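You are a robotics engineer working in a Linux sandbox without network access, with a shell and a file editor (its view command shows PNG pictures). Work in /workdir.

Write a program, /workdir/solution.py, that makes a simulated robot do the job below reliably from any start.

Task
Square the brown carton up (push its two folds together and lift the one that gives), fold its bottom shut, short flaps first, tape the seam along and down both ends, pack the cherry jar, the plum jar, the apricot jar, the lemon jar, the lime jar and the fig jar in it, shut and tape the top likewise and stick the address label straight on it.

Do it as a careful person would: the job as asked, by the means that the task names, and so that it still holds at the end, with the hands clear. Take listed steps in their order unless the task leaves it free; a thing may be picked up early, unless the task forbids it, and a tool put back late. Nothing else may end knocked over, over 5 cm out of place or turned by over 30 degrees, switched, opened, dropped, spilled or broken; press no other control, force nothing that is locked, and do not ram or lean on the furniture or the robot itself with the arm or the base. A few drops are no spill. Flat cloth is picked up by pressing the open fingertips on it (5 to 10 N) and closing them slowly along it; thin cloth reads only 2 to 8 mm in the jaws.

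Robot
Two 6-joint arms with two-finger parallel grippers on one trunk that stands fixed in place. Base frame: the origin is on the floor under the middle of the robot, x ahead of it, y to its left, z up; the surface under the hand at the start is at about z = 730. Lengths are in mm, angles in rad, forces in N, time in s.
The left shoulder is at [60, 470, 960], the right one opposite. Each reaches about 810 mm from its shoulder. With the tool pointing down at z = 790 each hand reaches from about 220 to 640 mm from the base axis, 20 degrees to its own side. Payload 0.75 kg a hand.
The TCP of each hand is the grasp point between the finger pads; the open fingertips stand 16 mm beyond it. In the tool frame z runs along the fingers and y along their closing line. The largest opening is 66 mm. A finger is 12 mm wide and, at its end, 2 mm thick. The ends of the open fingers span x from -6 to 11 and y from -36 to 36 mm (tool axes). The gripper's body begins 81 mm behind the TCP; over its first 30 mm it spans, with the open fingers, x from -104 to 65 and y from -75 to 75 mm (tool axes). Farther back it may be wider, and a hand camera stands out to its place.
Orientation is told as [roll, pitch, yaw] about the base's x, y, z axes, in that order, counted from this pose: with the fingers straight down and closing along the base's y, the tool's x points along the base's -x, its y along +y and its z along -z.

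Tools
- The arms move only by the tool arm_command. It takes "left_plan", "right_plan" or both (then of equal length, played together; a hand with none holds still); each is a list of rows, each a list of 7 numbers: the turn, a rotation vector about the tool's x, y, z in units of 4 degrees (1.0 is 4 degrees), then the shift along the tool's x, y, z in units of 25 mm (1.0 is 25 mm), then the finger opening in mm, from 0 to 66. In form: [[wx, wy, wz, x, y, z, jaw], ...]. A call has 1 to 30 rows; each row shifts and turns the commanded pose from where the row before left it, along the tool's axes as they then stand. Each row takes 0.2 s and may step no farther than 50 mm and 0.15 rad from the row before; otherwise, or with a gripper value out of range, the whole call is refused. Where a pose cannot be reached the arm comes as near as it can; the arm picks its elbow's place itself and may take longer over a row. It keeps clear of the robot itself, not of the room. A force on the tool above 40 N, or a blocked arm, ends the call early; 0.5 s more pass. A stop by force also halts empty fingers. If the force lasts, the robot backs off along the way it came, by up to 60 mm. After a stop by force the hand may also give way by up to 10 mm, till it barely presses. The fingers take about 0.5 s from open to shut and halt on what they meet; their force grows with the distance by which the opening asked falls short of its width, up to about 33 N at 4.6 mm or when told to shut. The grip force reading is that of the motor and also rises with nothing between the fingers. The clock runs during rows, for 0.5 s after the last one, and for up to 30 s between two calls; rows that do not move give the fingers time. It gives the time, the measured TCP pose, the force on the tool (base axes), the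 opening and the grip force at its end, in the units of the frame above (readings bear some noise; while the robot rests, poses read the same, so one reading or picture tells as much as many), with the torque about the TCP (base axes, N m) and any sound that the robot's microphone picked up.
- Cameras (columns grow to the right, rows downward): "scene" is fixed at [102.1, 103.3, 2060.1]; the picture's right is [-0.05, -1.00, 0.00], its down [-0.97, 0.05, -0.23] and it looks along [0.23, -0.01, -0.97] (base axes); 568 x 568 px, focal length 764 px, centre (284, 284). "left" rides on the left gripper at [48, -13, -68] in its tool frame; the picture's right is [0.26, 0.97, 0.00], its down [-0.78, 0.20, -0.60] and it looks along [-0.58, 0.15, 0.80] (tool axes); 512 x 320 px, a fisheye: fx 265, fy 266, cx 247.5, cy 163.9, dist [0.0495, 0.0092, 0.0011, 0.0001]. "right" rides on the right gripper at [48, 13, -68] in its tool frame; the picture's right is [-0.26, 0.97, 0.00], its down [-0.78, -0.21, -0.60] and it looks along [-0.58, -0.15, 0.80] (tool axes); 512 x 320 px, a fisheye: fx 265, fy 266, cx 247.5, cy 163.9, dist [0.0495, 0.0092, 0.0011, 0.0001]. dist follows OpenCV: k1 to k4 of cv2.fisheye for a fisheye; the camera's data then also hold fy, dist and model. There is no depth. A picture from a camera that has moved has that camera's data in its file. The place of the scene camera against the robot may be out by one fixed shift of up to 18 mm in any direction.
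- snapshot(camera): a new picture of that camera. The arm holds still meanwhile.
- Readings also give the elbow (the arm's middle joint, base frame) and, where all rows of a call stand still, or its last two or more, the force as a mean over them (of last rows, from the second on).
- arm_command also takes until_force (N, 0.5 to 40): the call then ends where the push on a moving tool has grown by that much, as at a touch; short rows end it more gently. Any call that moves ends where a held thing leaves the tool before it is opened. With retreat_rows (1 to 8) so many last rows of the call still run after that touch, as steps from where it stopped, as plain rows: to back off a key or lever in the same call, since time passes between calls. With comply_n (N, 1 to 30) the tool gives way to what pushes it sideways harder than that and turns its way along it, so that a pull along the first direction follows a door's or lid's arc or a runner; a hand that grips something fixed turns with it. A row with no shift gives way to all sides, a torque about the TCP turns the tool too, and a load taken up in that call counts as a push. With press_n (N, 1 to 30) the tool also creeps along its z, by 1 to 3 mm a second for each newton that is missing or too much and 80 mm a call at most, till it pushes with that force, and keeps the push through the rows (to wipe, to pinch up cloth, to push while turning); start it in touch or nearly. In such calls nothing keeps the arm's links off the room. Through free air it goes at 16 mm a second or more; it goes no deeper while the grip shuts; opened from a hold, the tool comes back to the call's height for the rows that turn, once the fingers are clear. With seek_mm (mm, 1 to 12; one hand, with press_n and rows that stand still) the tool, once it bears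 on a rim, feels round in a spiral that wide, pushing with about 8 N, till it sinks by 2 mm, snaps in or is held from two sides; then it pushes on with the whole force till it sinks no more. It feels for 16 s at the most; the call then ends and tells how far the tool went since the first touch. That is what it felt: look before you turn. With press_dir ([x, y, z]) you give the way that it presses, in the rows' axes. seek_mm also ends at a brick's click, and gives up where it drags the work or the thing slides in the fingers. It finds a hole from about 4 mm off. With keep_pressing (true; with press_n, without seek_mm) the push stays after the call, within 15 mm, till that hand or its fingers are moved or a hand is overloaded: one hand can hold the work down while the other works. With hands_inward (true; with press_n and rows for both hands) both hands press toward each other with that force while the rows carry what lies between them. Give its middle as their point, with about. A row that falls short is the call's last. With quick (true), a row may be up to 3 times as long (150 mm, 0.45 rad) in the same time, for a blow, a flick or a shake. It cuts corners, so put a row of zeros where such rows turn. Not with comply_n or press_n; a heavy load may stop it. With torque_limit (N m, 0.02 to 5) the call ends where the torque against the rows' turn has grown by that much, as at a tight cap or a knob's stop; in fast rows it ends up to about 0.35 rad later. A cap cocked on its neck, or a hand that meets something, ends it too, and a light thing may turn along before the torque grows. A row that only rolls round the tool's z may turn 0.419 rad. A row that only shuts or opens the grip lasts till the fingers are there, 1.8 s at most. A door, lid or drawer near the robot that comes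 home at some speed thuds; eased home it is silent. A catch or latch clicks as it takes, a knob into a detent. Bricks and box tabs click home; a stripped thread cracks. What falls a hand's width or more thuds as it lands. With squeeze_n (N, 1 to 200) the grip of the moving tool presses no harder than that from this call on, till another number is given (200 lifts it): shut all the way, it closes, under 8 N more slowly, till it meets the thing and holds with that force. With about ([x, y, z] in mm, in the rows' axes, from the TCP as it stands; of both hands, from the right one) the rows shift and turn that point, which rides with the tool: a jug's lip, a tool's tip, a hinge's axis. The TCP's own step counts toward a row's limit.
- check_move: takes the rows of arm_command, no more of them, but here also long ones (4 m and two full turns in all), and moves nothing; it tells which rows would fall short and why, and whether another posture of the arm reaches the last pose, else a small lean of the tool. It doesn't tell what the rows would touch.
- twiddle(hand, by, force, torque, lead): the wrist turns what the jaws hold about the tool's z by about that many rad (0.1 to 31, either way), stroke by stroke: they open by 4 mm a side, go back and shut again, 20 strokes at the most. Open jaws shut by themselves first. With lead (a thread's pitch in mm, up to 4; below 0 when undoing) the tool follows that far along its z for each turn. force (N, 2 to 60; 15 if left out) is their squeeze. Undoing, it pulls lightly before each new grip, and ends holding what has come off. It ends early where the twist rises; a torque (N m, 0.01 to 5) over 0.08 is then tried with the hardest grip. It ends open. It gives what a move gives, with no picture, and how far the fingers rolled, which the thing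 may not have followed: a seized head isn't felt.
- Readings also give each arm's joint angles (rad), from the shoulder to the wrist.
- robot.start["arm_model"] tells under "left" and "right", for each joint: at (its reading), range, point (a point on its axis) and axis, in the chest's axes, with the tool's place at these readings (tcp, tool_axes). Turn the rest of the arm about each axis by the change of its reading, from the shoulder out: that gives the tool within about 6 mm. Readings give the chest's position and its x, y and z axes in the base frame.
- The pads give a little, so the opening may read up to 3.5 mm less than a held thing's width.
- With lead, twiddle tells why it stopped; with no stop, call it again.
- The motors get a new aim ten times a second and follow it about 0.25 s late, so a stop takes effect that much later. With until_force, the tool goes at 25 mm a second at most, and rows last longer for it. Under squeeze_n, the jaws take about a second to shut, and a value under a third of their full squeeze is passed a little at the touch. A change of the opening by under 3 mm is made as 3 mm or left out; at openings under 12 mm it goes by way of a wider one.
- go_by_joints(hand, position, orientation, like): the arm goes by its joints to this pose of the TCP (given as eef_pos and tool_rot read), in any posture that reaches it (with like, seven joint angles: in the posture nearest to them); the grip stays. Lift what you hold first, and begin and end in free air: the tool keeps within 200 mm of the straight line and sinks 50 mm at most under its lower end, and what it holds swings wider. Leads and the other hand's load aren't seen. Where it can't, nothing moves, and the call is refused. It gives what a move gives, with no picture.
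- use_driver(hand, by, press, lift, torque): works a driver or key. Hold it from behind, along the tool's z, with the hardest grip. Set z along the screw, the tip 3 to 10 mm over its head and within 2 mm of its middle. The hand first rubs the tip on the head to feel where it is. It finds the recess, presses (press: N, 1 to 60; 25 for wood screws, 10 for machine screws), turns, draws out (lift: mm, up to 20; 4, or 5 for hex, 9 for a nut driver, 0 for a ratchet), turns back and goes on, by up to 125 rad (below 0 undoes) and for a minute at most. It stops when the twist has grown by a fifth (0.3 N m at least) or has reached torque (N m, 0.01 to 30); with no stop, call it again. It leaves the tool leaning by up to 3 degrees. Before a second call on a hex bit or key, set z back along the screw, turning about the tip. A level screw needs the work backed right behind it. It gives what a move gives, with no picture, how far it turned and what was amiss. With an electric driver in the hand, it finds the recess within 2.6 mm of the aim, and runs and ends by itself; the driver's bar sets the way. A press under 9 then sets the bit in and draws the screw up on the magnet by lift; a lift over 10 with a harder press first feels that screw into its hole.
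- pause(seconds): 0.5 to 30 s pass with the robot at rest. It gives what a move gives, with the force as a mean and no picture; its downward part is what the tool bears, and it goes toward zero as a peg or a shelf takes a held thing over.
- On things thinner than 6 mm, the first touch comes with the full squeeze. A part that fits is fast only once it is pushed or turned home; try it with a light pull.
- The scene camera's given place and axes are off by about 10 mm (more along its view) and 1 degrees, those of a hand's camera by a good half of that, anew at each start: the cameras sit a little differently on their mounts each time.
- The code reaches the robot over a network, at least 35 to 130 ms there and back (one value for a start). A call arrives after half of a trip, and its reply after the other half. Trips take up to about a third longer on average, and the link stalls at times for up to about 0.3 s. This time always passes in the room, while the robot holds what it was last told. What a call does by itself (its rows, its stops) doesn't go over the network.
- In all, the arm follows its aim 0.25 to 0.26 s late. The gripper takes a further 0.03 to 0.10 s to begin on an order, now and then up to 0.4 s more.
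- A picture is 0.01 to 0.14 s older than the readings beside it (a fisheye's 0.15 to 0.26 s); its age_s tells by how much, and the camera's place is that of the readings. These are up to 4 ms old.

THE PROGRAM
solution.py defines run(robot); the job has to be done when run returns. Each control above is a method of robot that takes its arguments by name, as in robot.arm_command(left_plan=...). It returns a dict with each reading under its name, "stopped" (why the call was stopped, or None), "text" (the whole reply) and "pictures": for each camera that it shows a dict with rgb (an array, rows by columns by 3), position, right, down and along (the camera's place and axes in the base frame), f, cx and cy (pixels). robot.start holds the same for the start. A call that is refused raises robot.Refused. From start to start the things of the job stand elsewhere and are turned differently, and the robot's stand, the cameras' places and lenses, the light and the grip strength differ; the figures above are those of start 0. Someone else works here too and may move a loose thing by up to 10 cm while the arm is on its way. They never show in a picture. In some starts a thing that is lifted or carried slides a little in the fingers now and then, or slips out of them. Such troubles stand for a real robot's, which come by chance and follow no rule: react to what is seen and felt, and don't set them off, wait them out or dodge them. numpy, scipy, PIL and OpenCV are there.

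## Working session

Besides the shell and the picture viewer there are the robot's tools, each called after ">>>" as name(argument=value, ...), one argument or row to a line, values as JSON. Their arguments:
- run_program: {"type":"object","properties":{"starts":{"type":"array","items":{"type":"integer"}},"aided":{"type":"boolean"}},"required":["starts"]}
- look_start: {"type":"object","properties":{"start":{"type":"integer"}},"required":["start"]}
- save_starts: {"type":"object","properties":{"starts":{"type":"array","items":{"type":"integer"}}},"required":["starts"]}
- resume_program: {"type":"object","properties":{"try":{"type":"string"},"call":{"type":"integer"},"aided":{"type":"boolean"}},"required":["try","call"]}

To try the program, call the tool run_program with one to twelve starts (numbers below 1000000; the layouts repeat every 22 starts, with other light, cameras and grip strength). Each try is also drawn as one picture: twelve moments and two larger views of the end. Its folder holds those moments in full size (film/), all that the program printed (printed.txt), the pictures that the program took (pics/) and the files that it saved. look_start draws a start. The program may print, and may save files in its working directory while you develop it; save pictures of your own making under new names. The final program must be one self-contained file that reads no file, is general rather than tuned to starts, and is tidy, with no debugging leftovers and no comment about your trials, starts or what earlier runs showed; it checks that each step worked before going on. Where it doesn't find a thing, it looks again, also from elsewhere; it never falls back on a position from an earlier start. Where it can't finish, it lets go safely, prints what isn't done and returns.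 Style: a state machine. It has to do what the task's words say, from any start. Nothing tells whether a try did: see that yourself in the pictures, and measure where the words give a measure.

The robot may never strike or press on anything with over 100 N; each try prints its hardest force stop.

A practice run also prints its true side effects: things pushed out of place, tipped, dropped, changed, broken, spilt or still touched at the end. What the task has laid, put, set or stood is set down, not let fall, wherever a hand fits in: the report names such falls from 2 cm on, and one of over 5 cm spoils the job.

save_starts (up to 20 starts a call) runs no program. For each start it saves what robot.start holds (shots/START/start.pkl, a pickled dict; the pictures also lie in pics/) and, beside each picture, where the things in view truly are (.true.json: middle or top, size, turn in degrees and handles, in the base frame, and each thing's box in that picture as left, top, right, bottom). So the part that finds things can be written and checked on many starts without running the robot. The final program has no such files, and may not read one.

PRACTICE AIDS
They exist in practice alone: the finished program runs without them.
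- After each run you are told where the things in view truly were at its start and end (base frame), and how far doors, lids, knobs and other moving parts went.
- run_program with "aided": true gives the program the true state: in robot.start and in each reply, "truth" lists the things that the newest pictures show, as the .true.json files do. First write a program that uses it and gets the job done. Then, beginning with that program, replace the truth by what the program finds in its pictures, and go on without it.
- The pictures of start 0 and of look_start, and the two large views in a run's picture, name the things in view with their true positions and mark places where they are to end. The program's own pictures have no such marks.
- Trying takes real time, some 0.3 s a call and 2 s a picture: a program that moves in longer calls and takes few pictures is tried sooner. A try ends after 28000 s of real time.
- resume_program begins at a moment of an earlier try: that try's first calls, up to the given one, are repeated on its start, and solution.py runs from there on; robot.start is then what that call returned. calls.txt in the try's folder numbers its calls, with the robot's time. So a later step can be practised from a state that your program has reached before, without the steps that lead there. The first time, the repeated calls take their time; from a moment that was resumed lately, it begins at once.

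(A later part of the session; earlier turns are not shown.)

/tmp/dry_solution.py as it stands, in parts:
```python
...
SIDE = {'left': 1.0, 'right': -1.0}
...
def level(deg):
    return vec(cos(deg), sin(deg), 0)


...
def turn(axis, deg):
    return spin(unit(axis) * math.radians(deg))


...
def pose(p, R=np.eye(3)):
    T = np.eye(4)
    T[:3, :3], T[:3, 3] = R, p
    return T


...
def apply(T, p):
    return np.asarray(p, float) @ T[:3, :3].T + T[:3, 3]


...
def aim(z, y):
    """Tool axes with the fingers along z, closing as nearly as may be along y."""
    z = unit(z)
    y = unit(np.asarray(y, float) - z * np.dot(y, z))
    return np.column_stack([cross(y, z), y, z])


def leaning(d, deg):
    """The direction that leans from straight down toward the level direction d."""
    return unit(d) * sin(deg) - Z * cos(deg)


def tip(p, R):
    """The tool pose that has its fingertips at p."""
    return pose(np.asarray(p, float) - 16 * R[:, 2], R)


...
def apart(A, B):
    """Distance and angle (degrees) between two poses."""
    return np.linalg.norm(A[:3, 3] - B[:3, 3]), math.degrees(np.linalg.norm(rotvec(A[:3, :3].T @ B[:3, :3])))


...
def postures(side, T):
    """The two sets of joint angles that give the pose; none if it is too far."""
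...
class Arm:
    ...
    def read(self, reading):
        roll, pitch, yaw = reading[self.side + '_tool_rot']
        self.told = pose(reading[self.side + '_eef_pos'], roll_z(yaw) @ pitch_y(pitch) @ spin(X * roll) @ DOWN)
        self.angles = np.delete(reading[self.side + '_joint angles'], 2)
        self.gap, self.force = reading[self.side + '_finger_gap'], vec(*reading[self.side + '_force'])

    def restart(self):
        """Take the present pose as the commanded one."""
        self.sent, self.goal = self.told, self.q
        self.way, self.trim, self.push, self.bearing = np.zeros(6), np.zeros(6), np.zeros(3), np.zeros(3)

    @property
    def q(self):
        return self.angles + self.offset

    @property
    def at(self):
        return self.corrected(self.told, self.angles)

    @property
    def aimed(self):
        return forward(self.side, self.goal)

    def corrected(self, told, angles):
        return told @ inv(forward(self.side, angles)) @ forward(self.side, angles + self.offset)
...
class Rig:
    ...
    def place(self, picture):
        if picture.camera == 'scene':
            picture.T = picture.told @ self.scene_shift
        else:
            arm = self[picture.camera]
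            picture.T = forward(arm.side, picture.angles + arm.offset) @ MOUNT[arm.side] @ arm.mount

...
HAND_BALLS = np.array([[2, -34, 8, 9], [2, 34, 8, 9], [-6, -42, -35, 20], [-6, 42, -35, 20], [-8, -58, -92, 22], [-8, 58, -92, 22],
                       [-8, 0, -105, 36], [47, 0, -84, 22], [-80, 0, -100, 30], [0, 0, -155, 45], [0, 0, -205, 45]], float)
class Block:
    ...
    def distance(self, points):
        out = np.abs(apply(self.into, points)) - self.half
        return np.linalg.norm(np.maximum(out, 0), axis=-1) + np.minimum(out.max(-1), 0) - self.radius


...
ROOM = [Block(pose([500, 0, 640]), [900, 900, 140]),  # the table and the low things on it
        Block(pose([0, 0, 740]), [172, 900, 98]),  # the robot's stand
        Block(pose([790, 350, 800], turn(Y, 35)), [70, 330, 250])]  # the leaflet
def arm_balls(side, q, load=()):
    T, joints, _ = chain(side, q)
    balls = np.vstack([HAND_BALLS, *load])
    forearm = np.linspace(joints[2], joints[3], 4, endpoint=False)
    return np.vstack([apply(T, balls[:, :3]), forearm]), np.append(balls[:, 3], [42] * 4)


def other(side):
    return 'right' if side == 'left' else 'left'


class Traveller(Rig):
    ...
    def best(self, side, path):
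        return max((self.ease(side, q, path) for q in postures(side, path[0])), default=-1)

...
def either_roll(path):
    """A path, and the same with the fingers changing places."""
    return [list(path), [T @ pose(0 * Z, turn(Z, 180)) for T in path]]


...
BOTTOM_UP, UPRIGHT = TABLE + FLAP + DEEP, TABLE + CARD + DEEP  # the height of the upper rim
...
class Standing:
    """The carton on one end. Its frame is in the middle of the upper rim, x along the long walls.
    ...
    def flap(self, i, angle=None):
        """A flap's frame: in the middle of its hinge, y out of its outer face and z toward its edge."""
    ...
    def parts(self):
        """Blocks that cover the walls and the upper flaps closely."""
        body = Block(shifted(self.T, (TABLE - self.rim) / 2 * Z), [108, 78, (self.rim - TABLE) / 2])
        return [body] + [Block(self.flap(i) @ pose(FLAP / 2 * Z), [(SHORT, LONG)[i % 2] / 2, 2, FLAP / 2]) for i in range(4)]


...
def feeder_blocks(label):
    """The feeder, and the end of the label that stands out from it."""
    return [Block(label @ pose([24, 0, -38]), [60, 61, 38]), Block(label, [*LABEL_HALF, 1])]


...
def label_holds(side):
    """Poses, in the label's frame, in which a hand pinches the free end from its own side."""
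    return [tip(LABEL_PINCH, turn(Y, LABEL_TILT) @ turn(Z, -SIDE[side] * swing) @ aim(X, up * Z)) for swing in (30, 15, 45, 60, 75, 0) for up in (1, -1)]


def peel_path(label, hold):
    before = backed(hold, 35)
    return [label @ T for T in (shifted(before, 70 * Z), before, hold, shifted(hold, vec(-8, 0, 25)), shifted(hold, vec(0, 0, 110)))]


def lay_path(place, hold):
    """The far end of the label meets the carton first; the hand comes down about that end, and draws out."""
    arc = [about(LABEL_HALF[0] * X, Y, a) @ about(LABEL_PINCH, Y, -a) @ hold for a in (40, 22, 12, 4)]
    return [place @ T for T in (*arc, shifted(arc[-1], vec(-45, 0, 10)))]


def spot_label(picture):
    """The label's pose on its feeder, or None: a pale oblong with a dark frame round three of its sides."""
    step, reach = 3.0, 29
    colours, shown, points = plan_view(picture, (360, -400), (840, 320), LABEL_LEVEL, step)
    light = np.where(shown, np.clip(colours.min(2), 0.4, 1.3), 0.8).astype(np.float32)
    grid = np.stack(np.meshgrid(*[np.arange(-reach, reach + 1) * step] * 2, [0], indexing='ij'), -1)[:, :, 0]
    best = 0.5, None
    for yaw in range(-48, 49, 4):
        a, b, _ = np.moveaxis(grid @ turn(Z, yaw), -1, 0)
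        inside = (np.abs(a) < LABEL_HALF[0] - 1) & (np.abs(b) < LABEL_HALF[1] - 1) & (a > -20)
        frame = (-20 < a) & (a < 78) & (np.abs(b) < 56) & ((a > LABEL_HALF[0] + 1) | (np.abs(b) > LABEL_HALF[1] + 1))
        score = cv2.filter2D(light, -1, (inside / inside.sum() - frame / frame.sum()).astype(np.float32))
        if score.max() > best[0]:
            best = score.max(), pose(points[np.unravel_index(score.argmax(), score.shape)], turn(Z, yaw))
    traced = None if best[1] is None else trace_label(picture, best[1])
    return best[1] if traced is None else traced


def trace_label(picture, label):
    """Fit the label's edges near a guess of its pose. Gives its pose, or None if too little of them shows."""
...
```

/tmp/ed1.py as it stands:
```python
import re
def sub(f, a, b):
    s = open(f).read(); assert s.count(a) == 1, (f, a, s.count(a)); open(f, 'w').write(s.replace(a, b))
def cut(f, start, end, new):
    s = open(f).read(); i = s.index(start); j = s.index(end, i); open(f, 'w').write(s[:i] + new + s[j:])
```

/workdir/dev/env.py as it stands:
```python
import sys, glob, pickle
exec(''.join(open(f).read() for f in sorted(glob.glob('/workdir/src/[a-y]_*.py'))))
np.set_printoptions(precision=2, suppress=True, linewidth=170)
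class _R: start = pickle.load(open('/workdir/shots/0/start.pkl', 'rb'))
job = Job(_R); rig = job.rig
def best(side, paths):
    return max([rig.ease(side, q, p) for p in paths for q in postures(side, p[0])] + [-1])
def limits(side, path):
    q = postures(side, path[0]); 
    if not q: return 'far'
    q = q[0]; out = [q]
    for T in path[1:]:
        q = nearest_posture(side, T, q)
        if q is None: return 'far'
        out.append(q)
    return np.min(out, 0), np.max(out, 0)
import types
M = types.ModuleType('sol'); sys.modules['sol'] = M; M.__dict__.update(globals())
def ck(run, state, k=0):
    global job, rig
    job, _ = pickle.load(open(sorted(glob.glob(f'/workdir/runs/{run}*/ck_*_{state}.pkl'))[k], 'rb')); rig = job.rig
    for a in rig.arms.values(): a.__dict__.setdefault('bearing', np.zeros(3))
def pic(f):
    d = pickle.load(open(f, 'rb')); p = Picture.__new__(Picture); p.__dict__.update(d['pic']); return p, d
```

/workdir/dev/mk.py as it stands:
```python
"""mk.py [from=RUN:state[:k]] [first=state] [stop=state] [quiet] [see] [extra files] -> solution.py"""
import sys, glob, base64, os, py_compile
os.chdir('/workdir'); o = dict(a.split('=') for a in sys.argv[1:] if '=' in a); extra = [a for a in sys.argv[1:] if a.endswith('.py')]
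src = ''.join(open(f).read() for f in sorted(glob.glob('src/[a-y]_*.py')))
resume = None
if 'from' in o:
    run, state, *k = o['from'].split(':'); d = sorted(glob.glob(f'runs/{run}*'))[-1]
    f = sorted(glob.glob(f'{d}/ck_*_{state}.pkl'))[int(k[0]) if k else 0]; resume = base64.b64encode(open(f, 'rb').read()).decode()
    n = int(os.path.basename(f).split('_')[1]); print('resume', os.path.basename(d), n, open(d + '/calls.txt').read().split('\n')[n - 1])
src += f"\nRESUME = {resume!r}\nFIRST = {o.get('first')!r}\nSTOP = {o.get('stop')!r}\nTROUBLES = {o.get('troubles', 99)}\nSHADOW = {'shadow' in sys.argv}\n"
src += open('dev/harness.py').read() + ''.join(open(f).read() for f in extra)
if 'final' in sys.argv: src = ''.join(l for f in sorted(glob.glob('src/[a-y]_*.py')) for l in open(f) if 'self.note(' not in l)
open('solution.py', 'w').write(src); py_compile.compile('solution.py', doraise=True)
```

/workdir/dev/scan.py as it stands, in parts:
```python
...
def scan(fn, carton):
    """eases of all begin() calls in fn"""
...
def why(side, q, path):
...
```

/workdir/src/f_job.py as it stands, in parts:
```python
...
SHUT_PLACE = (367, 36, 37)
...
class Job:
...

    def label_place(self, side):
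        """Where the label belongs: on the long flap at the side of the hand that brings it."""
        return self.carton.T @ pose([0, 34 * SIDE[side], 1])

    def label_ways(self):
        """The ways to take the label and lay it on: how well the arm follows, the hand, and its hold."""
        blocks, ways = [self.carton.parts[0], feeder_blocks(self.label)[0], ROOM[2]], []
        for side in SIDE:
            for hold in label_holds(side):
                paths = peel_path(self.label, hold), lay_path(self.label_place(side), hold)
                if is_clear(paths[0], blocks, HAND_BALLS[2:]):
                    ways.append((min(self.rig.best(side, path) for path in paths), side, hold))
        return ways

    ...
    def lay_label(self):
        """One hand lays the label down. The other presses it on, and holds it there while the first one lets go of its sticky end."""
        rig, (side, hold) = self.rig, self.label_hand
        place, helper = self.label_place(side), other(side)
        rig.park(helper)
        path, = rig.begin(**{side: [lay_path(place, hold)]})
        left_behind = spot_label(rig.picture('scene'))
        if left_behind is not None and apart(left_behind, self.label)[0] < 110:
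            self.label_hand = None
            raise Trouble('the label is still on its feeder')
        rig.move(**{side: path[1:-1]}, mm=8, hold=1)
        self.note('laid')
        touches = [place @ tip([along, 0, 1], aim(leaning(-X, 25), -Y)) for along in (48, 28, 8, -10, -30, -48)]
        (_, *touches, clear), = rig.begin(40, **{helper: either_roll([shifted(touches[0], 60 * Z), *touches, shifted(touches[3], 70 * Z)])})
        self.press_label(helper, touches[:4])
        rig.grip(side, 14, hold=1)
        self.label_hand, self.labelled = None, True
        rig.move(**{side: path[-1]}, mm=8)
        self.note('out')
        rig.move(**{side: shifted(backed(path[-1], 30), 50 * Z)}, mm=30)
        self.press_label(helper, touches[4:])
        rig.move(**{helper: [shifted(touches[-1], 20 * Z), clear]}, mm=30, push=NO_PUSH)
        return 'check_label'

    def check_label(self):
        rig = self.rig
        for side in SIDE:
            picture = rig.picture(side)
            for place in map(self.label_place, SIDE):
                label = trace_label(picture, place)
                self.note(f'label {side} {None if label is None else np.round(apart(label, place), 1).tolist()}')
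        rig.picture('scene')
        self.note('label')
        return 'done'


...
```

```bash
cd /workdir && cat > /tmp/t.py <<'E'
exec(open('/workdir/dev/scan.py').read())
job.label=pose([639,68,805],turn(Z,-19))
for P in (SHUT_PLACE,(367,29,45)):
  job.carton=Standing(*P,0,90,90,90,90,rim=UPRIGHT)
  blocks=[job.carton.parts[0], feeder_blocks(job.label)[0], ROOM[2]]
  for tilt in (22,32):
    LABEL_TILT=tilt
    for side in SIDE:
        for k,hold in enumerate(label_holds(side)):
            p1,p2=peel_path(job.label,hold),lay_path(job.label_place(side),hold)
            pts=np.array([apply(T,HAND_BALLS[2:,:3]) for T in p1]); cl=[round(np.min(b.distance(pts)-HAND_BALLS[2:,3])) for b in blocks]
            e=[rig.best(side,p) for p in (p1,p2)]
            if min(e)>-0.3 and min(cl)>-25: print(P[2],tilt,side,(30,15,45,60,75,0)[k//2],k%2,cl,np.round(e,2),[why(side,postures(side,p[0])[0],p) for p in (p1,p2)])
E
timeout 500 python3 /tmp/t.py | cut -c1-170
```

```text
37 22 left 30 0 [-3, 43, 96] [ 0.32 -0.05] ['', 'stand=-0.05']
37 22 left 30 1 [35, 38, 80] [ 0.32 -0.08] ['', 'stand=-0.08']
37 22 left 15 0 [-20, 47, 103] [ 0.35 -0.01] ['q3=-0.06', 'stand=-0.01']
37 22 left 15 1 [5, 44, 97] [ 0.35 -0.03] ['q3=-0.06', 'stand=-0.03']
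37 22 left 45 0 [27, 37, 73] [ 0.22 -0.1 ] ['q1=0.22 q5=0.22', 'stand=-0.10']
37 22 left 45 1 [60, 29, 44] [ 0.22 -0.15] ['q1=0.22', 'stand=-0.15']
37 22 left 60 0 [61, 28, 45] [ 0.07 -0.18] ['q1=0.07 q5=0.04', 'stand=-0.18']
37 22 left 60 1 [87, 19, 10] [ 0.07 -0.16] ['q1=0.07 leaflet=0.20', 'stand=-0.16']
37 22 left 75 0 [94, 17, 18] [-0.26 -0.1 ] ['q1=-0.26 q2=0.08 q5=-0.13 leaflet=0.28', 'stand=-0.10']
37 22 left 75 1 [111, 7, -23] [-0.26 -0.02] ['q1=-0.26 q2=0.08 leaflet=-0.13', 'stand=-0.02']
37 22 left 0 1 [-15, 47, 103] [0.33 0.  ] ['', 'q1=0.10 q4=0.28 stand=0.00']
37 22 right 60 0 [-21, 19, 89] [-0.02  0.35] ['q1=-0.02 q3=0.05', '']
37 22 right 60 1 [-22, 28, 97] [-0.02  0.35] ['q1=-0.02 q3=0.05', '']
37 22 right 75 0 [-5, 7, 78] [-0.09  0.35] ['q1=-0.09', '']
37 32 left 30 0 [16, 44, 102] [0.35 0.11] ['q5=-0.16', 'stand=0.11']
37 32 left 30 1 [42, 40, 82] [0.35 0.06] ['', 'stand=0.06']
37 32 left 15 0 [1, 47, 111] [-0.07  0.19] ['q3=-0.71 bend=-0.07', 'stand=0.19']
37 32 left 15 1 [20, 45, 105] [-0.07  0.15] ['q3=-0.71 bend=-0.07', 'stand=0.15']
37 32 left 45 0 [40, 37, 74] [0.25 0.02] ['q1=0.25 q5=-0.17', 'stand=0.02']
37 32 left 45 1 [67, 33, 45] [ 0.25 -0.03] ['q1=0.25', 'stand=-0.03']
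37 32 left 60 0 [70, 29, 45] [ 0.08 -0.06] ['q1=0.08 q5=-0.18', 'stand=-0.06']
37 32 left 60 1 [94, 23, 9] [ 0.08 -0.11] ['q1=0.08 leaflet=0.19', 'stand=-0.11']
37 32 left 75 0 [100, 22, 17] [-0.29 -0.15] ['q1=-0.29 q2=-0.01 q5=0.09 leaflet=0.27', 'stand=-0.15']
37 32 left 75 1 [108, 13, -24] [-0.29 -0.07] ['q1=-0.29 q2=-0.01 leaflet=-0.14', 'stand=-0.07']
37 32 left 0 0 [-9, 47, 115] [0.35 0.21] ['', 'q1=0.21 stand=0.24']
37 32 left 0 1 [2, 47, 112] [0.35 0.21] ['q5=-0.23', 'q1=0.21 stand=0.21']
37 32 right 60 0 [-9, 23, 96] [0.01 0.35] ['q1=0.01 q3=-0.05 bend=0.08', '']
37 32 right 60 1 [-20, 29, 105] [0.01 0.35] ['q1=0.01 q3=-0.05 bend=0.08', 'q5=0.14']
37 32 right 75 0 [2, 13, 80] [-0.08  0.35] ['q1=-0.08', '']
37 32 right 75 1 [-13, 22, 87] [-0.08  0.35] ['q1=-0.08 q5=0.13', 'q5=0.05']
45 22 left 30 0 [0, 43, 96] [ 0.32 -0.04] ['', 'stand=-0.04']
45 22 left 30 1 [36, 38, 80] [ 0.32 -0.07] ['', 'stand=-0.07']
45 22 left 15 0 [-20, 47, 103] [0.35 0.04] ['q3=-0.06', 'q1=0.13 stand=0.04']
45 22 left 15 1 [8, 44, 97] [ 0.35 -0.02] ['q3=-0.06', 'q1=0.13 stand=-0.02']
45 22 left 45 0 [32, 37, 73] [ 0.22 -0.1 ] ['q1=0.22 q5=0.22', 'stand=-0.10']
45 22 left 45 1 [64, 29, 44] [ 0.22 -0.15] ['q1=0.22', 'stand=-0.15']
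45 22 left 60 0 [67, 28, 45] [ 0.07 -0.18] ['q1=0.07 q5=0.04', 'stand=-0.18']
45 22 left 60 1 [90, 19, 10] [ 0.07 -0.16] ['q1=0.07 leaflet=0.20', 'stand=-0.16']
45 22 left 75 0 [99, 17, 18] [-0.26 -0.12] ['q1=-0.26 q2=0.08 q5=-0.13 leaflet=0.28', 'stand=-0.12']
45 22 left 75 1 [107, 7, -23] [-0.26 -0.05] ['q1=-0.26 q2=0.08 leaflet=-0.13', 'stand=-0.05']
45 22 right 60 0 [-20, 19, 89] [-0.02  0.35] ['q1=-0.02 q3=0.05', '']
45 22 right 60 1 [-22, 28, 97] [-0.02  0.35] ['q1=-0.02 q3=0.05', 'q5=0.30']
45 22 right 75 0 [2, 7, 78] [-0.09  0.27] ['q1=-0.09', 'q1=0.27']
45 32 left 30 0 [17, 44, 102] [0.35 0.14] ['q5=-0.16', 'stand=0.14']
45 32 left 30 1 [42, 40, 82] [0.35 0.08] ['', 'stand=0.08']
45 32 left 15 0 [0, 47, 111] [-0.07  0.22] ['q3=-0.71 bend=-0.07', 'q1=0.23 stand=0.22']
45 32 left 15 1 [18, 45, 105] [-0.07  0.18] ['q3=-0.71 bend=-0.07', 'q1=0.23 stand=0.18']
45 32 left 45 0 [44, 37, 74] [0.25 0.03] ['q1=0.25 q5=-0.17', 'stand=0.03']
45 32 left 45 1 [69, 33, 45] [ 0.25 -0.03] ['q1=0.25', 'stand=-0.03']
45 32 left 60 0 [75, 29, 45] [ 0.08 -0.06] ['q1=0.08 q5=-0.18', 'stand=-0.06']
45 32 left 60 1 [96, 23, 9] [ 0.08 -0.11] ['q1=0.08 leaflet=0.19', 'stand=-0.11']
45 32 left 75 0 [97, 22, 17] [-0.29 -0.16] ['q1=-0.29 q2=-0.01 q5=0.09 leaflet=0.27', 'stand=-0.16']
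45 32 left 75 1 [104, 13, -24] [-0.29 -0.1 ] ['q1=-0.29 q2=-0.01 leaflet=-0.14', 'stand=-0.10']
45 32 right 60 0 [-9, 23, 96] [0.01 0.35] ['q1=0.01 q3=-0.05 bend=0.08', '']
45 32 right 60 1 [-13, 29, 105] [0.01 0.35] ['q1=0.01 q3=-0.05 bend=0.08', 'q5=0.05']
45 32 right 75 0 [11, 13, 80] [-0.08  0.28] ['q1=-0.08', 'q1=0.28']
45 32 right 75 1 [-11, 22, 87] [-0.08  0.28] ['q1=-0.08 q5=0.13', 'q1=0.28 q5=-0.04']
```

```bash
cd /workdir && cat > /tmp/t.py <<'E'
exec(open('/workdir/dev/scan.py').read())
job.label=pose([639,68,805],turn(Z,-19))
def gap(qs):
    (p1,r1),(p2,r2)=[arm_balls(s,qs[s]) for s in SIDE]; return (np.linalg.norm(p1[2:,None]-p2[2:],axis=-1)-r1[2:,None]-r2[2:]).min()
for P in (SHUT_PLACE,(367,29,45)):
  job.carton=Standing(*P,0,90,90,90,90,rim=UPRIGHT); place=job.carton.T@pose([0,-34,1])
  blocks=[job.carton.parts[0], feeder_blocks(job.label)[0], ROOM[2]]
  for side,ks in (('left',(1,4,5)),('right',(0,1,2,3,4,5))):
    for k in ks:
        hold=label_holds(side)[k]; p2=lay_path(place,hold); o=[]
        if not postures(side,p2[-2]): continue
        for bearing,lean in ((180,25),(90,30),(70,30),(60,35),(75,45)) if side=='left' else ((180,25),):
            R=aim(leaning(level(bearing),lean),level(bearing+90))
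            for path in either_roll([place@tip([a,0,1],R) for a in (48,-10,-48)]):
                h=other(side); e=rig.best(h,path); q=postures(h,path[1])
                o.append(f"{bearing}:{e:.2f}/{gap({side:postures(side,p2[-2])[0],h:q[0]}):.0f}" if q else f'{bearing}:far')
        print(P[2],side,k,round(rig.best(side,p2),2),' '.join(o))
E
timeout 500 python3 /tmp/t.py | cut -c1-190
```

```text
37 left 1 0.16 180:far 180:far 90:-1.00/14 90:-1.00/25 70:0.31/-2 70:0.31/9 60:0.35/-6 60:0.35/5 75:0.30/14 75:0.30/25
37 left 4 0.15 180:far 180:far 90:-1.00/14 90:-1.00/26 70:0.31/-1 70:0.31/10 60:0.35/-5 60:0.35/6 75:0.30/15 75:0.30/26
37 left 5 0.17 180:far 180:far 90:-1.00/21 90:-1.00/33 70:0.31/6 70:0.31/17 60:0.35/2 60:0.35/13 75:0.30/23 75:0.30/33
37 right 0 0.35 180:0.25/30 180:0.25/37
37 right 1 0.35 180:0.25/36 180:0.25/36
37 right 2 0.35 180:0.25/36 180:0.25/36
37 right 3 0.35 180:0.25/34 180:0.25/35
37 right 4 0.35 180:0.25/20 180:0.25/32
37 right 5 0.35 180:0.25/29 180:0.25/37
45 left 1 0.11 180:far 180:far 90:-1.00/14 90:-1.00/25 70:0.23/-2 70:0.23/9 60:0.35/-6 60:0.35/5 75:0.20/14 75:0.20/25
45 left 4 0.28 180:far 180:far 90:-1.00/14 90:-1.00/26 70:0.23/-1 70:0.23/10 60:0.35/-5 60:0.35/6 75:0.20/15 75:0.20/26
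45 left 5 0.27 180:far 180:far 90:-1.00/21 90:-1.00/33 70:0.23/6 70:0.23/17 60:0.35/2 60:0.35/13 75:0.20/23 75:0.20/33
45 right 0 0.35 180:0.33/30 180:0.33/37
45 right 1 0.35 180:0.33/36 180:0.33/36
45 right 2 0.35 180:0.33/36 180:0.33/36
45 right 3 0.35 180:0.33/34 180:0.33/35
45 right 4 0.35 180:0.33/20 180:0.33/32
45 right 5 0.35 180:0.33/29 180:0.33/37
```

```bash
cd /workdir && cat > /tmp/e.py <<'E'
exec(open('/tmp/ed1.py').read())
J, L = 'src/f_job.py', 'src/e_label.py'
cut(J, "    def label_place(", "    def label_ways(", '''    @property
    def label_place(self):
        """Where the label belongs: lengthwise on the right-hand long flap."""
        return self.carton.T @ pose([0, -34, 1])

''')
sub(J, "lay_path(self.label_place(side), hold)", "lay_path(self.label_place, hold)")
sub(J, "place, helper = self.label_place(side), other(side)", "place, helper = self.label_place, other(side)")
sub(J, "        touches = [place @ tip([along, 0, 1], aim(leaning(-X, 25), -Y)) for along in (48, 28, 8, -10, -30, -48)]\n", "        touches = label_touches(helper, place)\n")
sub(J, '''            for place in map(self.label_place, SIDE):
                label = trace_label(picture, place)
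                self.note(f'label {side} {None if label is None else np.round(apart(label, place), 1).tolist()}')
''', '''            label = trace_label(picture, self.label_place)
            self.note(f'label {side} {None if label is None else np.round(apart(label, self.label_place), 1).tolist()}')
''')
sub(L, "def spot_label(", '''def label_touches(side, place):
    """The poses in which a hand presses on the label, from its far end on, and keeps out of the other hand's way."""
    toward, lean = (180, 25) if side == 'left' else (73, 42)
    return [place @ tip([along, 0, 1], aim(leaning(level(toward), lean), level(toward + 90))) for along in (48, 28, 8, -10, -30, -48)]


def spot_label(''')
E
python3 /tmp/e.py; python3 dev/mk.py troubles=0; cp solution.py /tmp/dry_solution.py; (timeout 150 python3 dev/dry.py 21 | tail -3) & timeout 150 python3 dev/dry.py 0 | tail -3; wait; python3 dev/mk.py troubles=5
```

```text
The carton is packed, taped and labelled.
start 0: check_label t=1064 jar moves 10 slides 1 cpu 25 {}
The carton is packed, taped and labelled.
start 21: check_label t=1227 jar moves 14 slides 4 cpu 31 {}
```

>>> run_program(
  starts=[24,26,27,28,30,32,33,35,36,37,38,43],
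  aided=true,
)

```text
start 24: the program ran to its end; ended at 1325 s after 834 calls; force stops 3, the hardest at 40 N; side effects: pc label is still touched; picture: runs/098_start24/film.png
truly, at the start (base frame, mm): cherry jar middle [335.0, -103.0, 753.0], turned 49.0 degrees; brown carton inside top [330.0, 270.0, 808.0], turned -90.0 degrees; plum jar middle [287.0, -218.0, 753.0], turned 89.0 degrees; apricot jar middle [558.0, 114.0, 753.0], turned 116.0 degrees; lemon jar middle [389.0, -187.0, 753.0], turned 42.0 degrees; lime jar middle [520.0, -44.0, 753.0], turned -99.0 degrees; fig jar middle [485.0, -200.0, 753.0], turned 46.0 degrees; address label middle [610.0, -110.0, 805.0], turned -90.0 degrees; brown carton back bottom flap middle [286.0, 120.0, 741.0], turned to 0.0 degrees (shut 90.0, open 0.0); brown carton right bottom flap middle [290.0, 90.0, 734.0], turned to -0.0 degrees (shut 90.0, open 0.0); growing cup middle [295.0, -335.0, 752.0], turned -90.0 degrees; growing cup middle [385.0, -335.0, 752.0], turned -90.0 degrees; brown carton back wall middle [380.0, 120.0, 741.0], turned to 178.0 degrees (shut 90.0, open 0.0); brown carton right wall middle [380.0, 90.0, 734.0], turned to 2.0 degrees (shut 90.0, open 0.0); growing cup middle [475.0, -335.0, 752.0], turned -90.0 degrees; brown carton front bottom flap middle [286.0, 270.0, 732.0], turned to 0.0 degrees (shut 90.0, open 0.0)
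truly, at the end (base frame, mm): brown carton middle [294.0, 23.0, 787.0], turned 38.0 degrees; brown carton inside top [341.0, -37.0, 738.0], turned 38.0 degrees; address label middle [292.0, -327.0, 1009.0], turned 31.0 degrees; growing cup middle [295.0, -335.0, 752.0], turned -90.0 degrees; chives name plate middle [280.0, -435.0, 754.0], turned -90.0 degrees; growing cup middle [385.0, -335.0, 752.0], turned -90.0 degrees; brown carton left top flap middle [287.0, -79.0, 839.0], turned to 89.9 degrees (shut 90.0, open 0.0); thyme name plate middle [280.0, -510.0, 754.0], turned -90.0 degrees; brown carton back top flap middle [365.0, -68.0, 843.0], turned to 90.2 degrees (shut 90.0, open 0.0); brown carton left wall middle [257.0, -103.0, 787.0], turned to 89.8 degrees (shut 90.0, open 0.0); label rack middle [280.0, -510.0, 738.0], turned -90.0 degrees; growing cup middle [475.0, -335.0, 752.0], turned -90.0 degrees; red tape gun middle [421.0, 490.0, 759.0], turned 9.0 degrees; brown carton back wall middle [389.0, -98.0, 787.0], turned to 90.2 degrees (shut 90.0, open 0.0); basil name plate middle [280.0, -585.0, 754.0], turned -90.0 degrees; planter trough middle [396.0, -540.0, 761.0], turned -90.0 degrees
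truly, parts that move: brown carton back bottom flap turns from 90 (shut) to 0 (open) degrees: 0 at the start, -10.2 to 90.3 on the way, 90 at the end; brown carton right bottom flap turns from 90 (shut) to 0 (open) degrees: -0 at the start, -0 to 135.9 on the way, 89.7 at the end; brown carton back wall turns from 90 (shut) to 0 (open) degrees: 178 at the start, 45 to 178 on the way, 90.2 at the end; brown carton right wall turns from 90 (shut) to 0 (open) degrees: 2 at the start, 2 to 135 on the way, 89.8 at the end; brown carton front bottom flap turns from 90 (shut) to 0 (open) degrees: 0 at the start, -2.1 to 90.3 on the way, 90 at the end; brown carton left bottom flap turns from 90 (shut) to 0 (open) degrees: 0 at the start, 0 to 137.1 on the way, 89.7 at the end; brown carton left wall turns from 90 (shut) to 0 (open) degrees: 2 at the start, 2 to 135 on the way, 89.8 at the end; brown carton left top flap turns from 90 (shut) to 0 (open) degrees: 0 at the start, -86.5 to 136.4 on the way, 89.9 at the end
pack: a move was cut short: stopped in row 5 (right hand): the held thing left the tool; the commanded pose is now the measured one
lay_label: the left hand has no way to work at [434.  27. 922.]
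lay_label: a move was cut short: stopped in row 10 (right hand): the force on the tool passed its limit at 40 N (the readings are from after the stop); the commanded pose is now the measured one
lay_label: a move was cut short: stopped in row 10 (right hand): the force on the tool passed its limit at 40 N (the readings are from after the stop); the commanded pose is now the measured one
lay_label: a move was cut short: stopped in row 10 (right hand): the force on the tool passed its limit at 40 N (the readings are from after the stop); the commanded pose is now the measured one
Stopped at 'lay_label'. Not done: stick the label on

start 26: the program ran to its end; ended at 1332 s after 799 calls; force stops 0; side effects: none; picture: runs/098_start26/film.png
truly, at the start (base frame, mm): cherry jar middle [581.0, 57.0, 753.0], turned 38.0 degrees; brown carton inside top [388.0, 233.0, 808.0], turned -102.0 degrees; plum jar middle [317.0, -96.0, 753.0], turned 159.0 degrees; apricot jar middle [421.0, -97.0, 753.0], turned -144.0 degrees; lemon jar middle [261.0, -246.0, 753.0], turned -76.0 degrees; lime jar middle [342.0, -216.0, 753.0], turned -108.0 degrees; fig jar middle [519.0, -154.0, 753.0], turned 15.0 degrees; address label middle [647.0, -99.0, 805.0], turned -96.0 degrees; brown carton back wall middle [405.0, 76.0, 741.0], turned to 178.0 degrees (shut 90.0, open 0.0); brown carton back bottom flap middle [313.0, 95.0, 741.0], turned to 0.0 degrees (shut 90.0, open 0.0); brown carton back top flap middle [497.0, 56.0, 741.0], turned to 0.0 degrees (shut 90.0, open 0.0); brown carton left wall middle [442.0, 252.0, 738.0], turned to 2.0 degrees (shut 90.0, open 0.0); brown carton front bottom flap middle [344.0, 242.0, 732.0], turned to 0.0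 degrees (shut 90.0, open 0.0); brown carton left bottom flap middle [354.0, 270.0, 738.0], turned to 0.0 degrees (shut 90.0, open 0.0); brown carton front top flap middle [528.0, 203.0, 732.0], turned to 0.0 degrees (shut 90.0, open 0.0); brown carton left top flap middle [530.0, 233.0, 738.0], turned to 0.0 degrees (shut 90.0, open 0.0)
truly, at the end (base frame, mm): brown carton middle [314.0, 78.0, 787.0], turned 40.0 degrees; address label middle [379.0, -10.0, 845.0], turned -51.0 degrees; brown carton back top flap middle [388.0, -11.0, 843.0], turned to 90.3 degrees (shut 90.0, open 0.0); brown carton front top flap middle [338.0, 48.0, 843.0], turned to 90.1 degrees (shut 90.0, open 0.0); brown carton left top flap middle [310.0, -25.0, 839.0], turned to 90.0 degrees (shut 90.0, open 0.0); brown carton right top flap middle [416.0, 63.0, 839.0], turned to 90.0 degrees (shut 90.0, open 0.0); brown carton back wall middle [412.0, -40.0, 787.0], turned to 90.1 degrees (shut 90.0, open 0.0); brown carton left wall middle [281.0, -50.0, 787.0], turned to 89.9 degrees (shut 90.0, open 0.0); brown carton right wall middle [445.0, 87.0, 787.0], turned to 89.9 degrees (shut 90.0, open 0.0); growing cup middle [295.0, -335.0, 752.0], turned -90.0 degrees; growing cup middle [385.0, -335.0, 752.0], turned -90.0 degrees; growing cup middle [475.0, -335.0, 752.0], turned -90.0 degrees; label feeder middle [673.0, -101.0, 767.0], turned -96.0 degrees
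truly, parts that move: brown carton back wall turns from 90 (shut) to 0 (open) degrees: 178 at the start, 45 to 178 on the way, 90.1 at the end; brown carton back bottom flap turns from 90 (shut) to 0 (open) degrees: 0 at the start, -4 to 90.3 on the way, 90 at the end; brown carton back top flap turns from 90 (shut) to 0 (open) degrees: 0 at the start, -83.1 to 90.3 on the way, 90.3 at the end; brown carton left wall turns from 90 (shut) to 0 (open) degrees: 2 at the start, 2 to 135 on the way, 89.9 at the end; brown carton front bottom flap turns from 90 (shut) to 0 (open) degrees: 0 at the start, -1.4 to 90.4 on the way, 90.1 at the end; brown carton left bottom flap turns from 90 (shut) to 0 (open) degrees: 0 at the start, 0 to 136.7 on the way, 89.7 at the end; brown carton front top flap turns from 90 (shut) to 0 (open) degrees: 0 at the start, -85.3 to 90.3 on the way, 90.1 at the end; brown carton left top flap turns from 90 (shut) to 0 (open) degrees: 0 at the start, -88.3 to 136.4 on the way, 90 at the end
The carton is packed, taped and labelled.

start 27: the program ran to its end; ended at 784 s after 500 calls; force stops 0; side effects: none; picture: runs/098_start27/film.png
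truly, at the start (base frame, mm): cherry jar middle [510.0, -243.0, 753.0], turned 130.0 degrees; brown carton inside top [364.0, 241.0, 808.0], turned -80.0 degrees; plum jar middle [281.0, -6.0, 753.0], turned 16.0 degrees; apricot jar middle [359.0, -101.0, 753.0], turned -83.0 degrees; lemon jar middle [526.0, -153.0, 753.0], turned -93.0 degrees; lime jar middle [482.0, -50.0, 753.0], turned -115.0 degrees; fig jar middle [296.0, -190.0, 753.0], turned -169.0 degrees; address label middle [622.0, -117.0, 805.0], turned -110.0 degrees; growing cup middle [385.0, -335.0, 752.0], turned -90.0 degrees; brown carton back wall middle [439.0, 102.0, 741.0], turned to 178.0 degrees (shut 90.0, open 0.0); brown carton back bottom flap middle [347.0, 85.0, 741.0], turned to 0.0 degrees (shut 90.0, open 0.0); brown carton front bottom flap middle [320.0, 233.0, 732.0], turned to 0.0 degrees (shut 90.0, open 0.0); brown carton left wall middle [407.0, 279.0, 738.0], turned to 2.0 degrees (shut 90.0, open 0.0); brown carton left bottom flap middle [318.0, 263.0, 738.0], turned to 0.0 degrees (shut 90.0, open 0.0); growing cup middle [295.0, -335.0, 752.0], turned -90.0 degrees; growing cup middle [475.0, -335.0, 752.0], turned -90.0 degrees
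truly, at the end (base frame, mm): brown carton middle [299.0, 56.0, 787.0], turned 43.0 degrees; cherry jar middle [510.0, -243.0, 753.0], turned 130.0 degrees; brown carton inside top [352.0, 1.0, 738.0], turned 43.0 degrees; plum jar middle [231.0, 194.0, 753.0], turned -69.0 degrees; apricot jar middle [388.0, -184.0, 753.0], turned -82.0 degrees; lemon jar middle [526.0, -153.0, 753.0], turned -93.0 degrees; lime jar middle [433.0, -258.0, 753.0], turned -129.0 degrees; fig jar middle [296.0, -190.0, 753.0], turned -169.0 degrees; address label middle [622.0, -117.0, 805.0], turned -110.0 degrees; brown carton front top flap middle [299.0, 56.0, 881.0], turned to 0.2 degrees (shut 90.0, open 0.0); brown carton left top flap middle [275.0, -73.0, 877.0], turned to 0.1 degrees (shut 90.0, open 0.0); brown carton right top flap middle [429.0, 74.0, 877.0], turned to 1.0 degrees (shut 90.0, open 0.0); brown carton back top flap middle [404.0, -54.0, 881.0], turned to 1.4 degrees (shut 90.0, open 0.0); brown carton left wall middle [275.0, -73.0, 787.0], turned to 89.8 degrees (shut 90.0, open 0.0); brown carton right wall middle [430.0, 74.0, 787.0], turned to 89.8 degrees (shut 90.0, open 0.0); brown carton front bottom flap middle [325.0, 29.0, 732.0], turned to 90.1 degrees (shut 90.0, open 0.0)
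truly, parts that move: brown carton back wall turns from 90 (shut) to 0 (open) degrees: 178 at the start, 45 to 178 on the way, 90.2 at the end; brown carton back bottom flap turns from 90 (shut) to 0 (open) degrees: 0 at the start, -10.8 to 90.3 on the way, 90.1 at the end; brown carton front bottom flap turns from 90 (shut) to 0 (open) degrees: 0 at the start, -1.5 to 90.4 on the way, 90.1 at the end; brown carton left wall turns from 90 (shut) to 0 (open) degrees: 2 at the start, 2 to 135 on the way, 89.8 at the end; brown carton left bottom flap turns from 90 (shut) to 0 (open) degrees: 0 at the start, -0.5 to 136.9 on the way, 89.8 at the end; brown carton right bottom flap turns from 90 (shut) to 0 (open) degrees: -0 at the start, -0.3 to 134.9 on the way, 89.8 at the end; brown carton left top flap turns from 90 (shut) to 0 (open) degrees: 0 at the start, 0 to 0.3 on the way, 0.1 at the end; brown carton front top flap turns from 90 (shut) to 0 (open) degrees: 0 at the start, 0 to 1.5 on the way, 0.2 at the end
square: the carton does not give
draw_near: a move was cut short: out of reach
recover: a move was cut short: out of reach
recover: a move was cut short: out of reach
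recover: a move was cut short: out of reach
recover: a move was cut short: out of reach
stopped recover

start 28: the program ran to its end; ended at 1723 s after 1102 calls; force stops 0; side effects: none; picture: runs/098_start28/film.png
truly, at the start (base frame, mm): cherry jar middle [316.0, -30.0, 753.0], turned -52.0 degrees; brown carton inside top [330.0, 270.0, 808.0], turned -90.0 degrees; plum jar middle [555.0, 76.0, 753.0], turned 30.0 degrees; apricot jar middle [405.0, -60.0, 753.0], turned -99.0 degrees; lemon jar middle [480.0, -29.0, 753.0], turned 163.0 degrees; lime jar middle [556.0, 176.0, 753.0], turned -127.0 degrees; fig jar middle [315.0, -118.0, 753.0], turned -168.0 degrees; address label middle [610.0, -110.0, 805.0], turned -90.0 degrees; brown carton left wall middle [380.0, 300.0, 738.0], turned to 2.0 degrees (shut 90.0, open 0.0); brown carton left top flap middle [470.0, 300.0, 738.0], turned to 0.0 degrees (shut 90.0, open 0.0); brown carton back wall middle [380.0, 120.0, 741.0], turned to 178.0 degrees (shut 90.0, open 0.0); brown carton left bottom flap middle [290.0, 300.0, 738.0], turned to 0.0 degrees (shut 90.0, open 0.0); brown carton front top flap middle [474.0, 270.0, 732.0], turned to 0.0 degrees (shut 90.0, open 0.0); brown carton right wall middle [380.0, 90.0, 734.0], turned to 2.0 degrees (shut 90.0, open 0.0); brown carton front bottom flap middle [286.0, 270.0, 732.0], turned to 0.0 degrees (shut 90.0, open 0.0); brown carton right bottom flap middle [290.0, 90.0, 734.0], turned to -0.0 degrees (shut 90.0, open 0.0)
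truly, at the end (base frame, mm): brown carton middle [308.0, 90.0, 787.0], turned 42.0 degrees; address label middle [387.0, 7.0, 845.0], turned -49.0 degrees; brown carton back top flap middle [387.0, 5.0, 843.0], turned to 90.3 degrees (shut 90.0, open 0.0); brown carton front top flap middle [334.0, 62.0, 843.0], turned to 90.1 degrees (shut 90.0, open 0.0); brown carton left top flap middle [309.0, -13.0, 839.0], turned to 90.0 degrees (shut 90.0, open 0.0); brown carton right top flap middle [411.0, 80.0, 839.0], turned to 90.0 degrees (shut 90.0, open 0.0); brown carton back wall middle [412.0, -23.0, 787.0], turned to 90.3 degrees (shut 90.0, open 0.0); brown carton left wall middle [281.0, -38.0, 787.0], turned to 89.7 degrees (shut 90.0, open 0.0); brown carton right wall middle [439.0, 105.0, 787.0], turned to 89.7 degrees (shut 90.0, open 0.0); growing cup middle [295.0, -335.0, 752.0], turned -90.0 degrees; growing cup middle [385.0, -335.0, 752.0], turned -90.0 degrees; label feeder middle [636.0, -110.0, 767.0], turned -90.0 degrees; growing cup middle [475.0, -335.0, 752.0], turned -90.0 degrees
truly, parts that move: brown carton left wall turns from 90 (shut) to 0 (open) degrees: 2 at the start, 2 to 135 on the way, 89.7 at the end; brown carton left top flap turns from 90 (shut) to 0 (open) degrees: 0 at the start, -89.1 to 136.3 on the way, 90 at the end; brown carton back wall turns from 90 (shut) to 0 (open) degrees: 178 at the start, 45 to 178 on the way, 90.3 at the end; brown carton left bottom flap turns from 90 (shut) to 0 (open) degrees: 0 at the start, 0 to 137 on the way, 89.7 at the end; brown carton front top flap turns from 90 (shut) to 0 (open) degrees: 0 at the start, -87.1 to 90.3 on the way, 90.1 at the end; brown carton right wall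 turns from 90 (shut) to 0 (open) degrees: 2 at the start, 2 to 135 on the way, 89.7 at the end; brown carton front bottom flap turns from 90 (shut) to 0 (open) degrees: 0 at the start, -1.7 to 90.4 on the way, 90 at the end; brown carton right bottom flap turns from 90 (shut) to 0 (open) degrees: -0 at the start, -2.4 to 135.9 on the way, 89.7 at the end
The tape has not taken all along the seam.
aim_gun: the tape gun does not show in the hand
The tape has not taken all along the seam.
aim_gun: the tape gun does not show in the hand
The tape has not taken all along the seam.
The carton is packed, taped and labelled.

start 30: the program ran to its end; ended at 1421 s after 887 calls; force stops 0; side effects: none; picture: runs/098_start30/film.png
truly, at the start (base frame, mm): cherry jar middle [576.0, 150.0, 753.0], turned 94.0 degrees; brown carton inside top [346.0, 296.0, 808.0], turned -106.0 degrees; plum jar middle [519.0, -121.0, 753.0], turned -11.0 degrees; apricot jar middle [414.0, -29.0, 753.0], turned -72.0 degrees; lemon jar middle [411.0, -123.0, 753.0], turned -104.0 degrees; lime jar middle [584.0, 13.0, 753.0], turned 28.0 degrees; fig jar middle [395.0, -215.0, 753.0], turned -159.0 degrees; address label middle [602.0, -122.0, 805.0], turned -88.0 degrees; brown carton left wall middle [402.0, 311.0, 738.0], turned to 2.0 degrees (shut 90.0, open 0.0); brown carton left top flap middle [488.0, 286.0, 738.0], turned to 0.0 degrees (shut 90.0, open 0.0); brown carton front top flap middle [484.0, 256.0, 732.0], turned to 0.0 degrees (shut 90.0, open 0.0); brown carton left bottom flap middle [316.0, 336.0, 738.0], turned to 0.0 degrees (shut 90.0, open 0.0); brown carton front bottom flap middle [304.0, 308.0, 732.0], turned to 0.0 degrees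 (shut 90.0, open 0.0); growing cup middle [385.0, -335.0, 752.0], turned -90.0 degrees; red tape gun middle [440.0, 479.0, 759.0], turned 0.0 degrees; brown carton back wall middle [352.0, 138.0, 741.0], turned to 178.0 degrees (shut 90.0, open 0.0)
truly, at the end (base frame, mm): brown carton middle [318.0, 89.0, 787.0], turned 38.0 degrees; address label middle [389.0, -3.0, 845.0], turned -54.0 degrees; brown carton back top flap middle [389.0, -2.0, 843.0], turned to 90.3 degrees (shut 90.0, open 0.0); brown carton front top flap middle [341.0, 59.0, 843.0], turned to 90.1 degrees (shut 90.0, open 0.0); brown carton left top flap middle [311.0, -14.0, 839.0], turned to 90.0 degrees (shut 90.0, open 0.0); brown carton right top flap middle [419.0, 71.0, 839.0], turned to 90.0 degrees (shut 90.0, open 0.0); brown carton back wall middle [413.0, -32.0, 787.0], turned to 90.2 degrees (shut 90.0, open 0.0); brown carton left wall middle [281.0, -37.0, 787.0], turned to 89.8 degrees (shut 90.0, open 0.0); brown carton right wall middle [449.0, 95.0, 787.0], turned to 89.8 degrees (shut 90.0, open 0.0); growing cup middle [295.0, -335.0, 752.0], turned -90.0 degrees; growing cup middle [385.0, -335.0, 752.0], turned -90.0 degrees; label feeder middle [628.0, -121.0, 767.0], turned -89.0 degrees; growing cup middle [475.0, -335.0, 752.0], turned -90.0 degrees
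truly, parts that move: brown carton left wall turns from 90 (shut) to 0 (open) degrees: 2 at the start, 2 to 135 on the way, 89.8 at the end; brown carton left top flap turns from 90 (shut) to 0 (open) degrees: 0 at the start, -86.4 to 135.3 on the way, 90 at the end; brown carton front top flap turns from 90 (shut) to 0 (open) degrees: 0 at the start, -86.1 to 90.3 on the way, 90.1 at the end; brown carton left bottom flap turns from 90 (shut) to 0 (open) degrees: 0 at the start, -0.4 to 136.6 on the way, 89.7 at the end; brown carton front bottom flap turns from 90 (shut) to 0 (open) degrees: 0 at the start, -1.6 to 90.4 on the way, 90 at the end; brown carton back wall turns from 90 (shut) to 0 (open) degrees: 178 at the start, 45 to 178 on the way, 90.2 at the end; brown carton right top flap turns from 90 (shut) to 0 (open) degrees: -0 at the start, -83.4 to 136.3 on the way, 90 at the end; brown carton right bottom flap turns from 90 (shut) to 0 (open) degrees: -0 at the start, -0 to 135.8 on the way, 89.7 at the end
square: the carton does not give
aim_gun: the tape gun does not show in the hand
The tape has not taken all along the seam.
The carton is packed, taped and labelled.

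start 32: the program ran to its end; ended at 1489 s after 937 calls; force stops 0; side effects: none; picture: runs/098_start32/film.png
truly, at the start (base frame, mm): cherry jar middle [553.0, 51.0, 753.0], turned -111.0 degrees; brown carton inside top [330.0, 270.0, 808.0], turned -90.0 degrees; plum jar middle [336.0, -229.0, 753.0], turned -7.0 degrees; apricot jar middle [469.0, -48.0, 753.0], turned -19.0 degrees; lemon jar middle [284.0, -156.0, 753.0], turned -153.0 degrees; lime jar middle [496.0, -193.0, 753.0], turned -39.0 degrees; fig jar middle [556.0, 153.0, 753.0], turned 94.0 degrees; address label middle [610.0, -110.0, 805.0], turned -90.0 degrees; brown carton back wall middle [380.0, 120.0, 741.0], turned to 178.0 degrees (shut 90.0, open 0.0); brown carton back bottom flap middle [286.0, 120.0, 741.0], turned to 0.0 degrees (shut 90.0, open 0.0); brown carton left wall middle [380.0, 300.0, 738.0], turned to 2.0 degrees (shut 90.0, open 0.0); brown carton right wall middle [380.0, 90.0, 734.0], turned to 2.0 degrees (shut 90.0, open 0.0); growing cup middle [385.0, -335.0, 752.0], turned -90.0 degrees; brown carton back top flap middle [474.0, 120.0, 741.0], turned to 0.0 degrees (shut 90.0, open 0.0); brown carton front bottom flap middle [286.0, 270.0, 732.0], turned to 0.0 degrees (shut 90.0, open 0.0); brown carton left bottom flap middle [290.0, 300.0, 738.0], turned to 0.0 degrees (shut 90.0, open 0.0)
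truly, at the end (base frame, mm): brown carton middle [310.0, 83.0, 787.0], turned 41.0 degrees; address label middle [384.0, 1.0, 845.0], turned -51.0 degrees; brown carton back top flap middle [387.0, -3.0, 843.0], turned to 90.2 degrees (shut 90.0, open 0.0); brown carton front top flap middle [335.0, 54.0, 843.0], turned to 90.2 degrees (shut 90.0, open 0.0); brown carton left top flap middle [309.0, -19.0, 839.0], turned to 89.9 degrees (shut 90.0, open 0.0); brown carton right top flap middle [413.0, 70.0, 839.0], turned to 89.9 degrees (shut 90.0, open 0.0); brown carton back wall middle [412.0, -32.0, 787.0], turned to 90.7 degrees (shut 90.0, open 0.0); brown carton left wall middle [280.0, -44.0, 787.0], turned to 89.3 degrees (shut 90.0, open 0.0); brown carton right wall middle [442.0, 95.0, 787.0], turned to 89.3 degrees (shut 90.0, open 0.0); growing cup middle [295.0, -335.0, 752.0], turned -90.0 degrees; growing cup middle [385.0, -335.0, 752.0], turned -90.0 degrees; label feeder middle [636.0, -110.0, 767.0], turned -90.0 degrees; growing cup middle [475.0, -335.0, 752.0], turned -90.0 degrees
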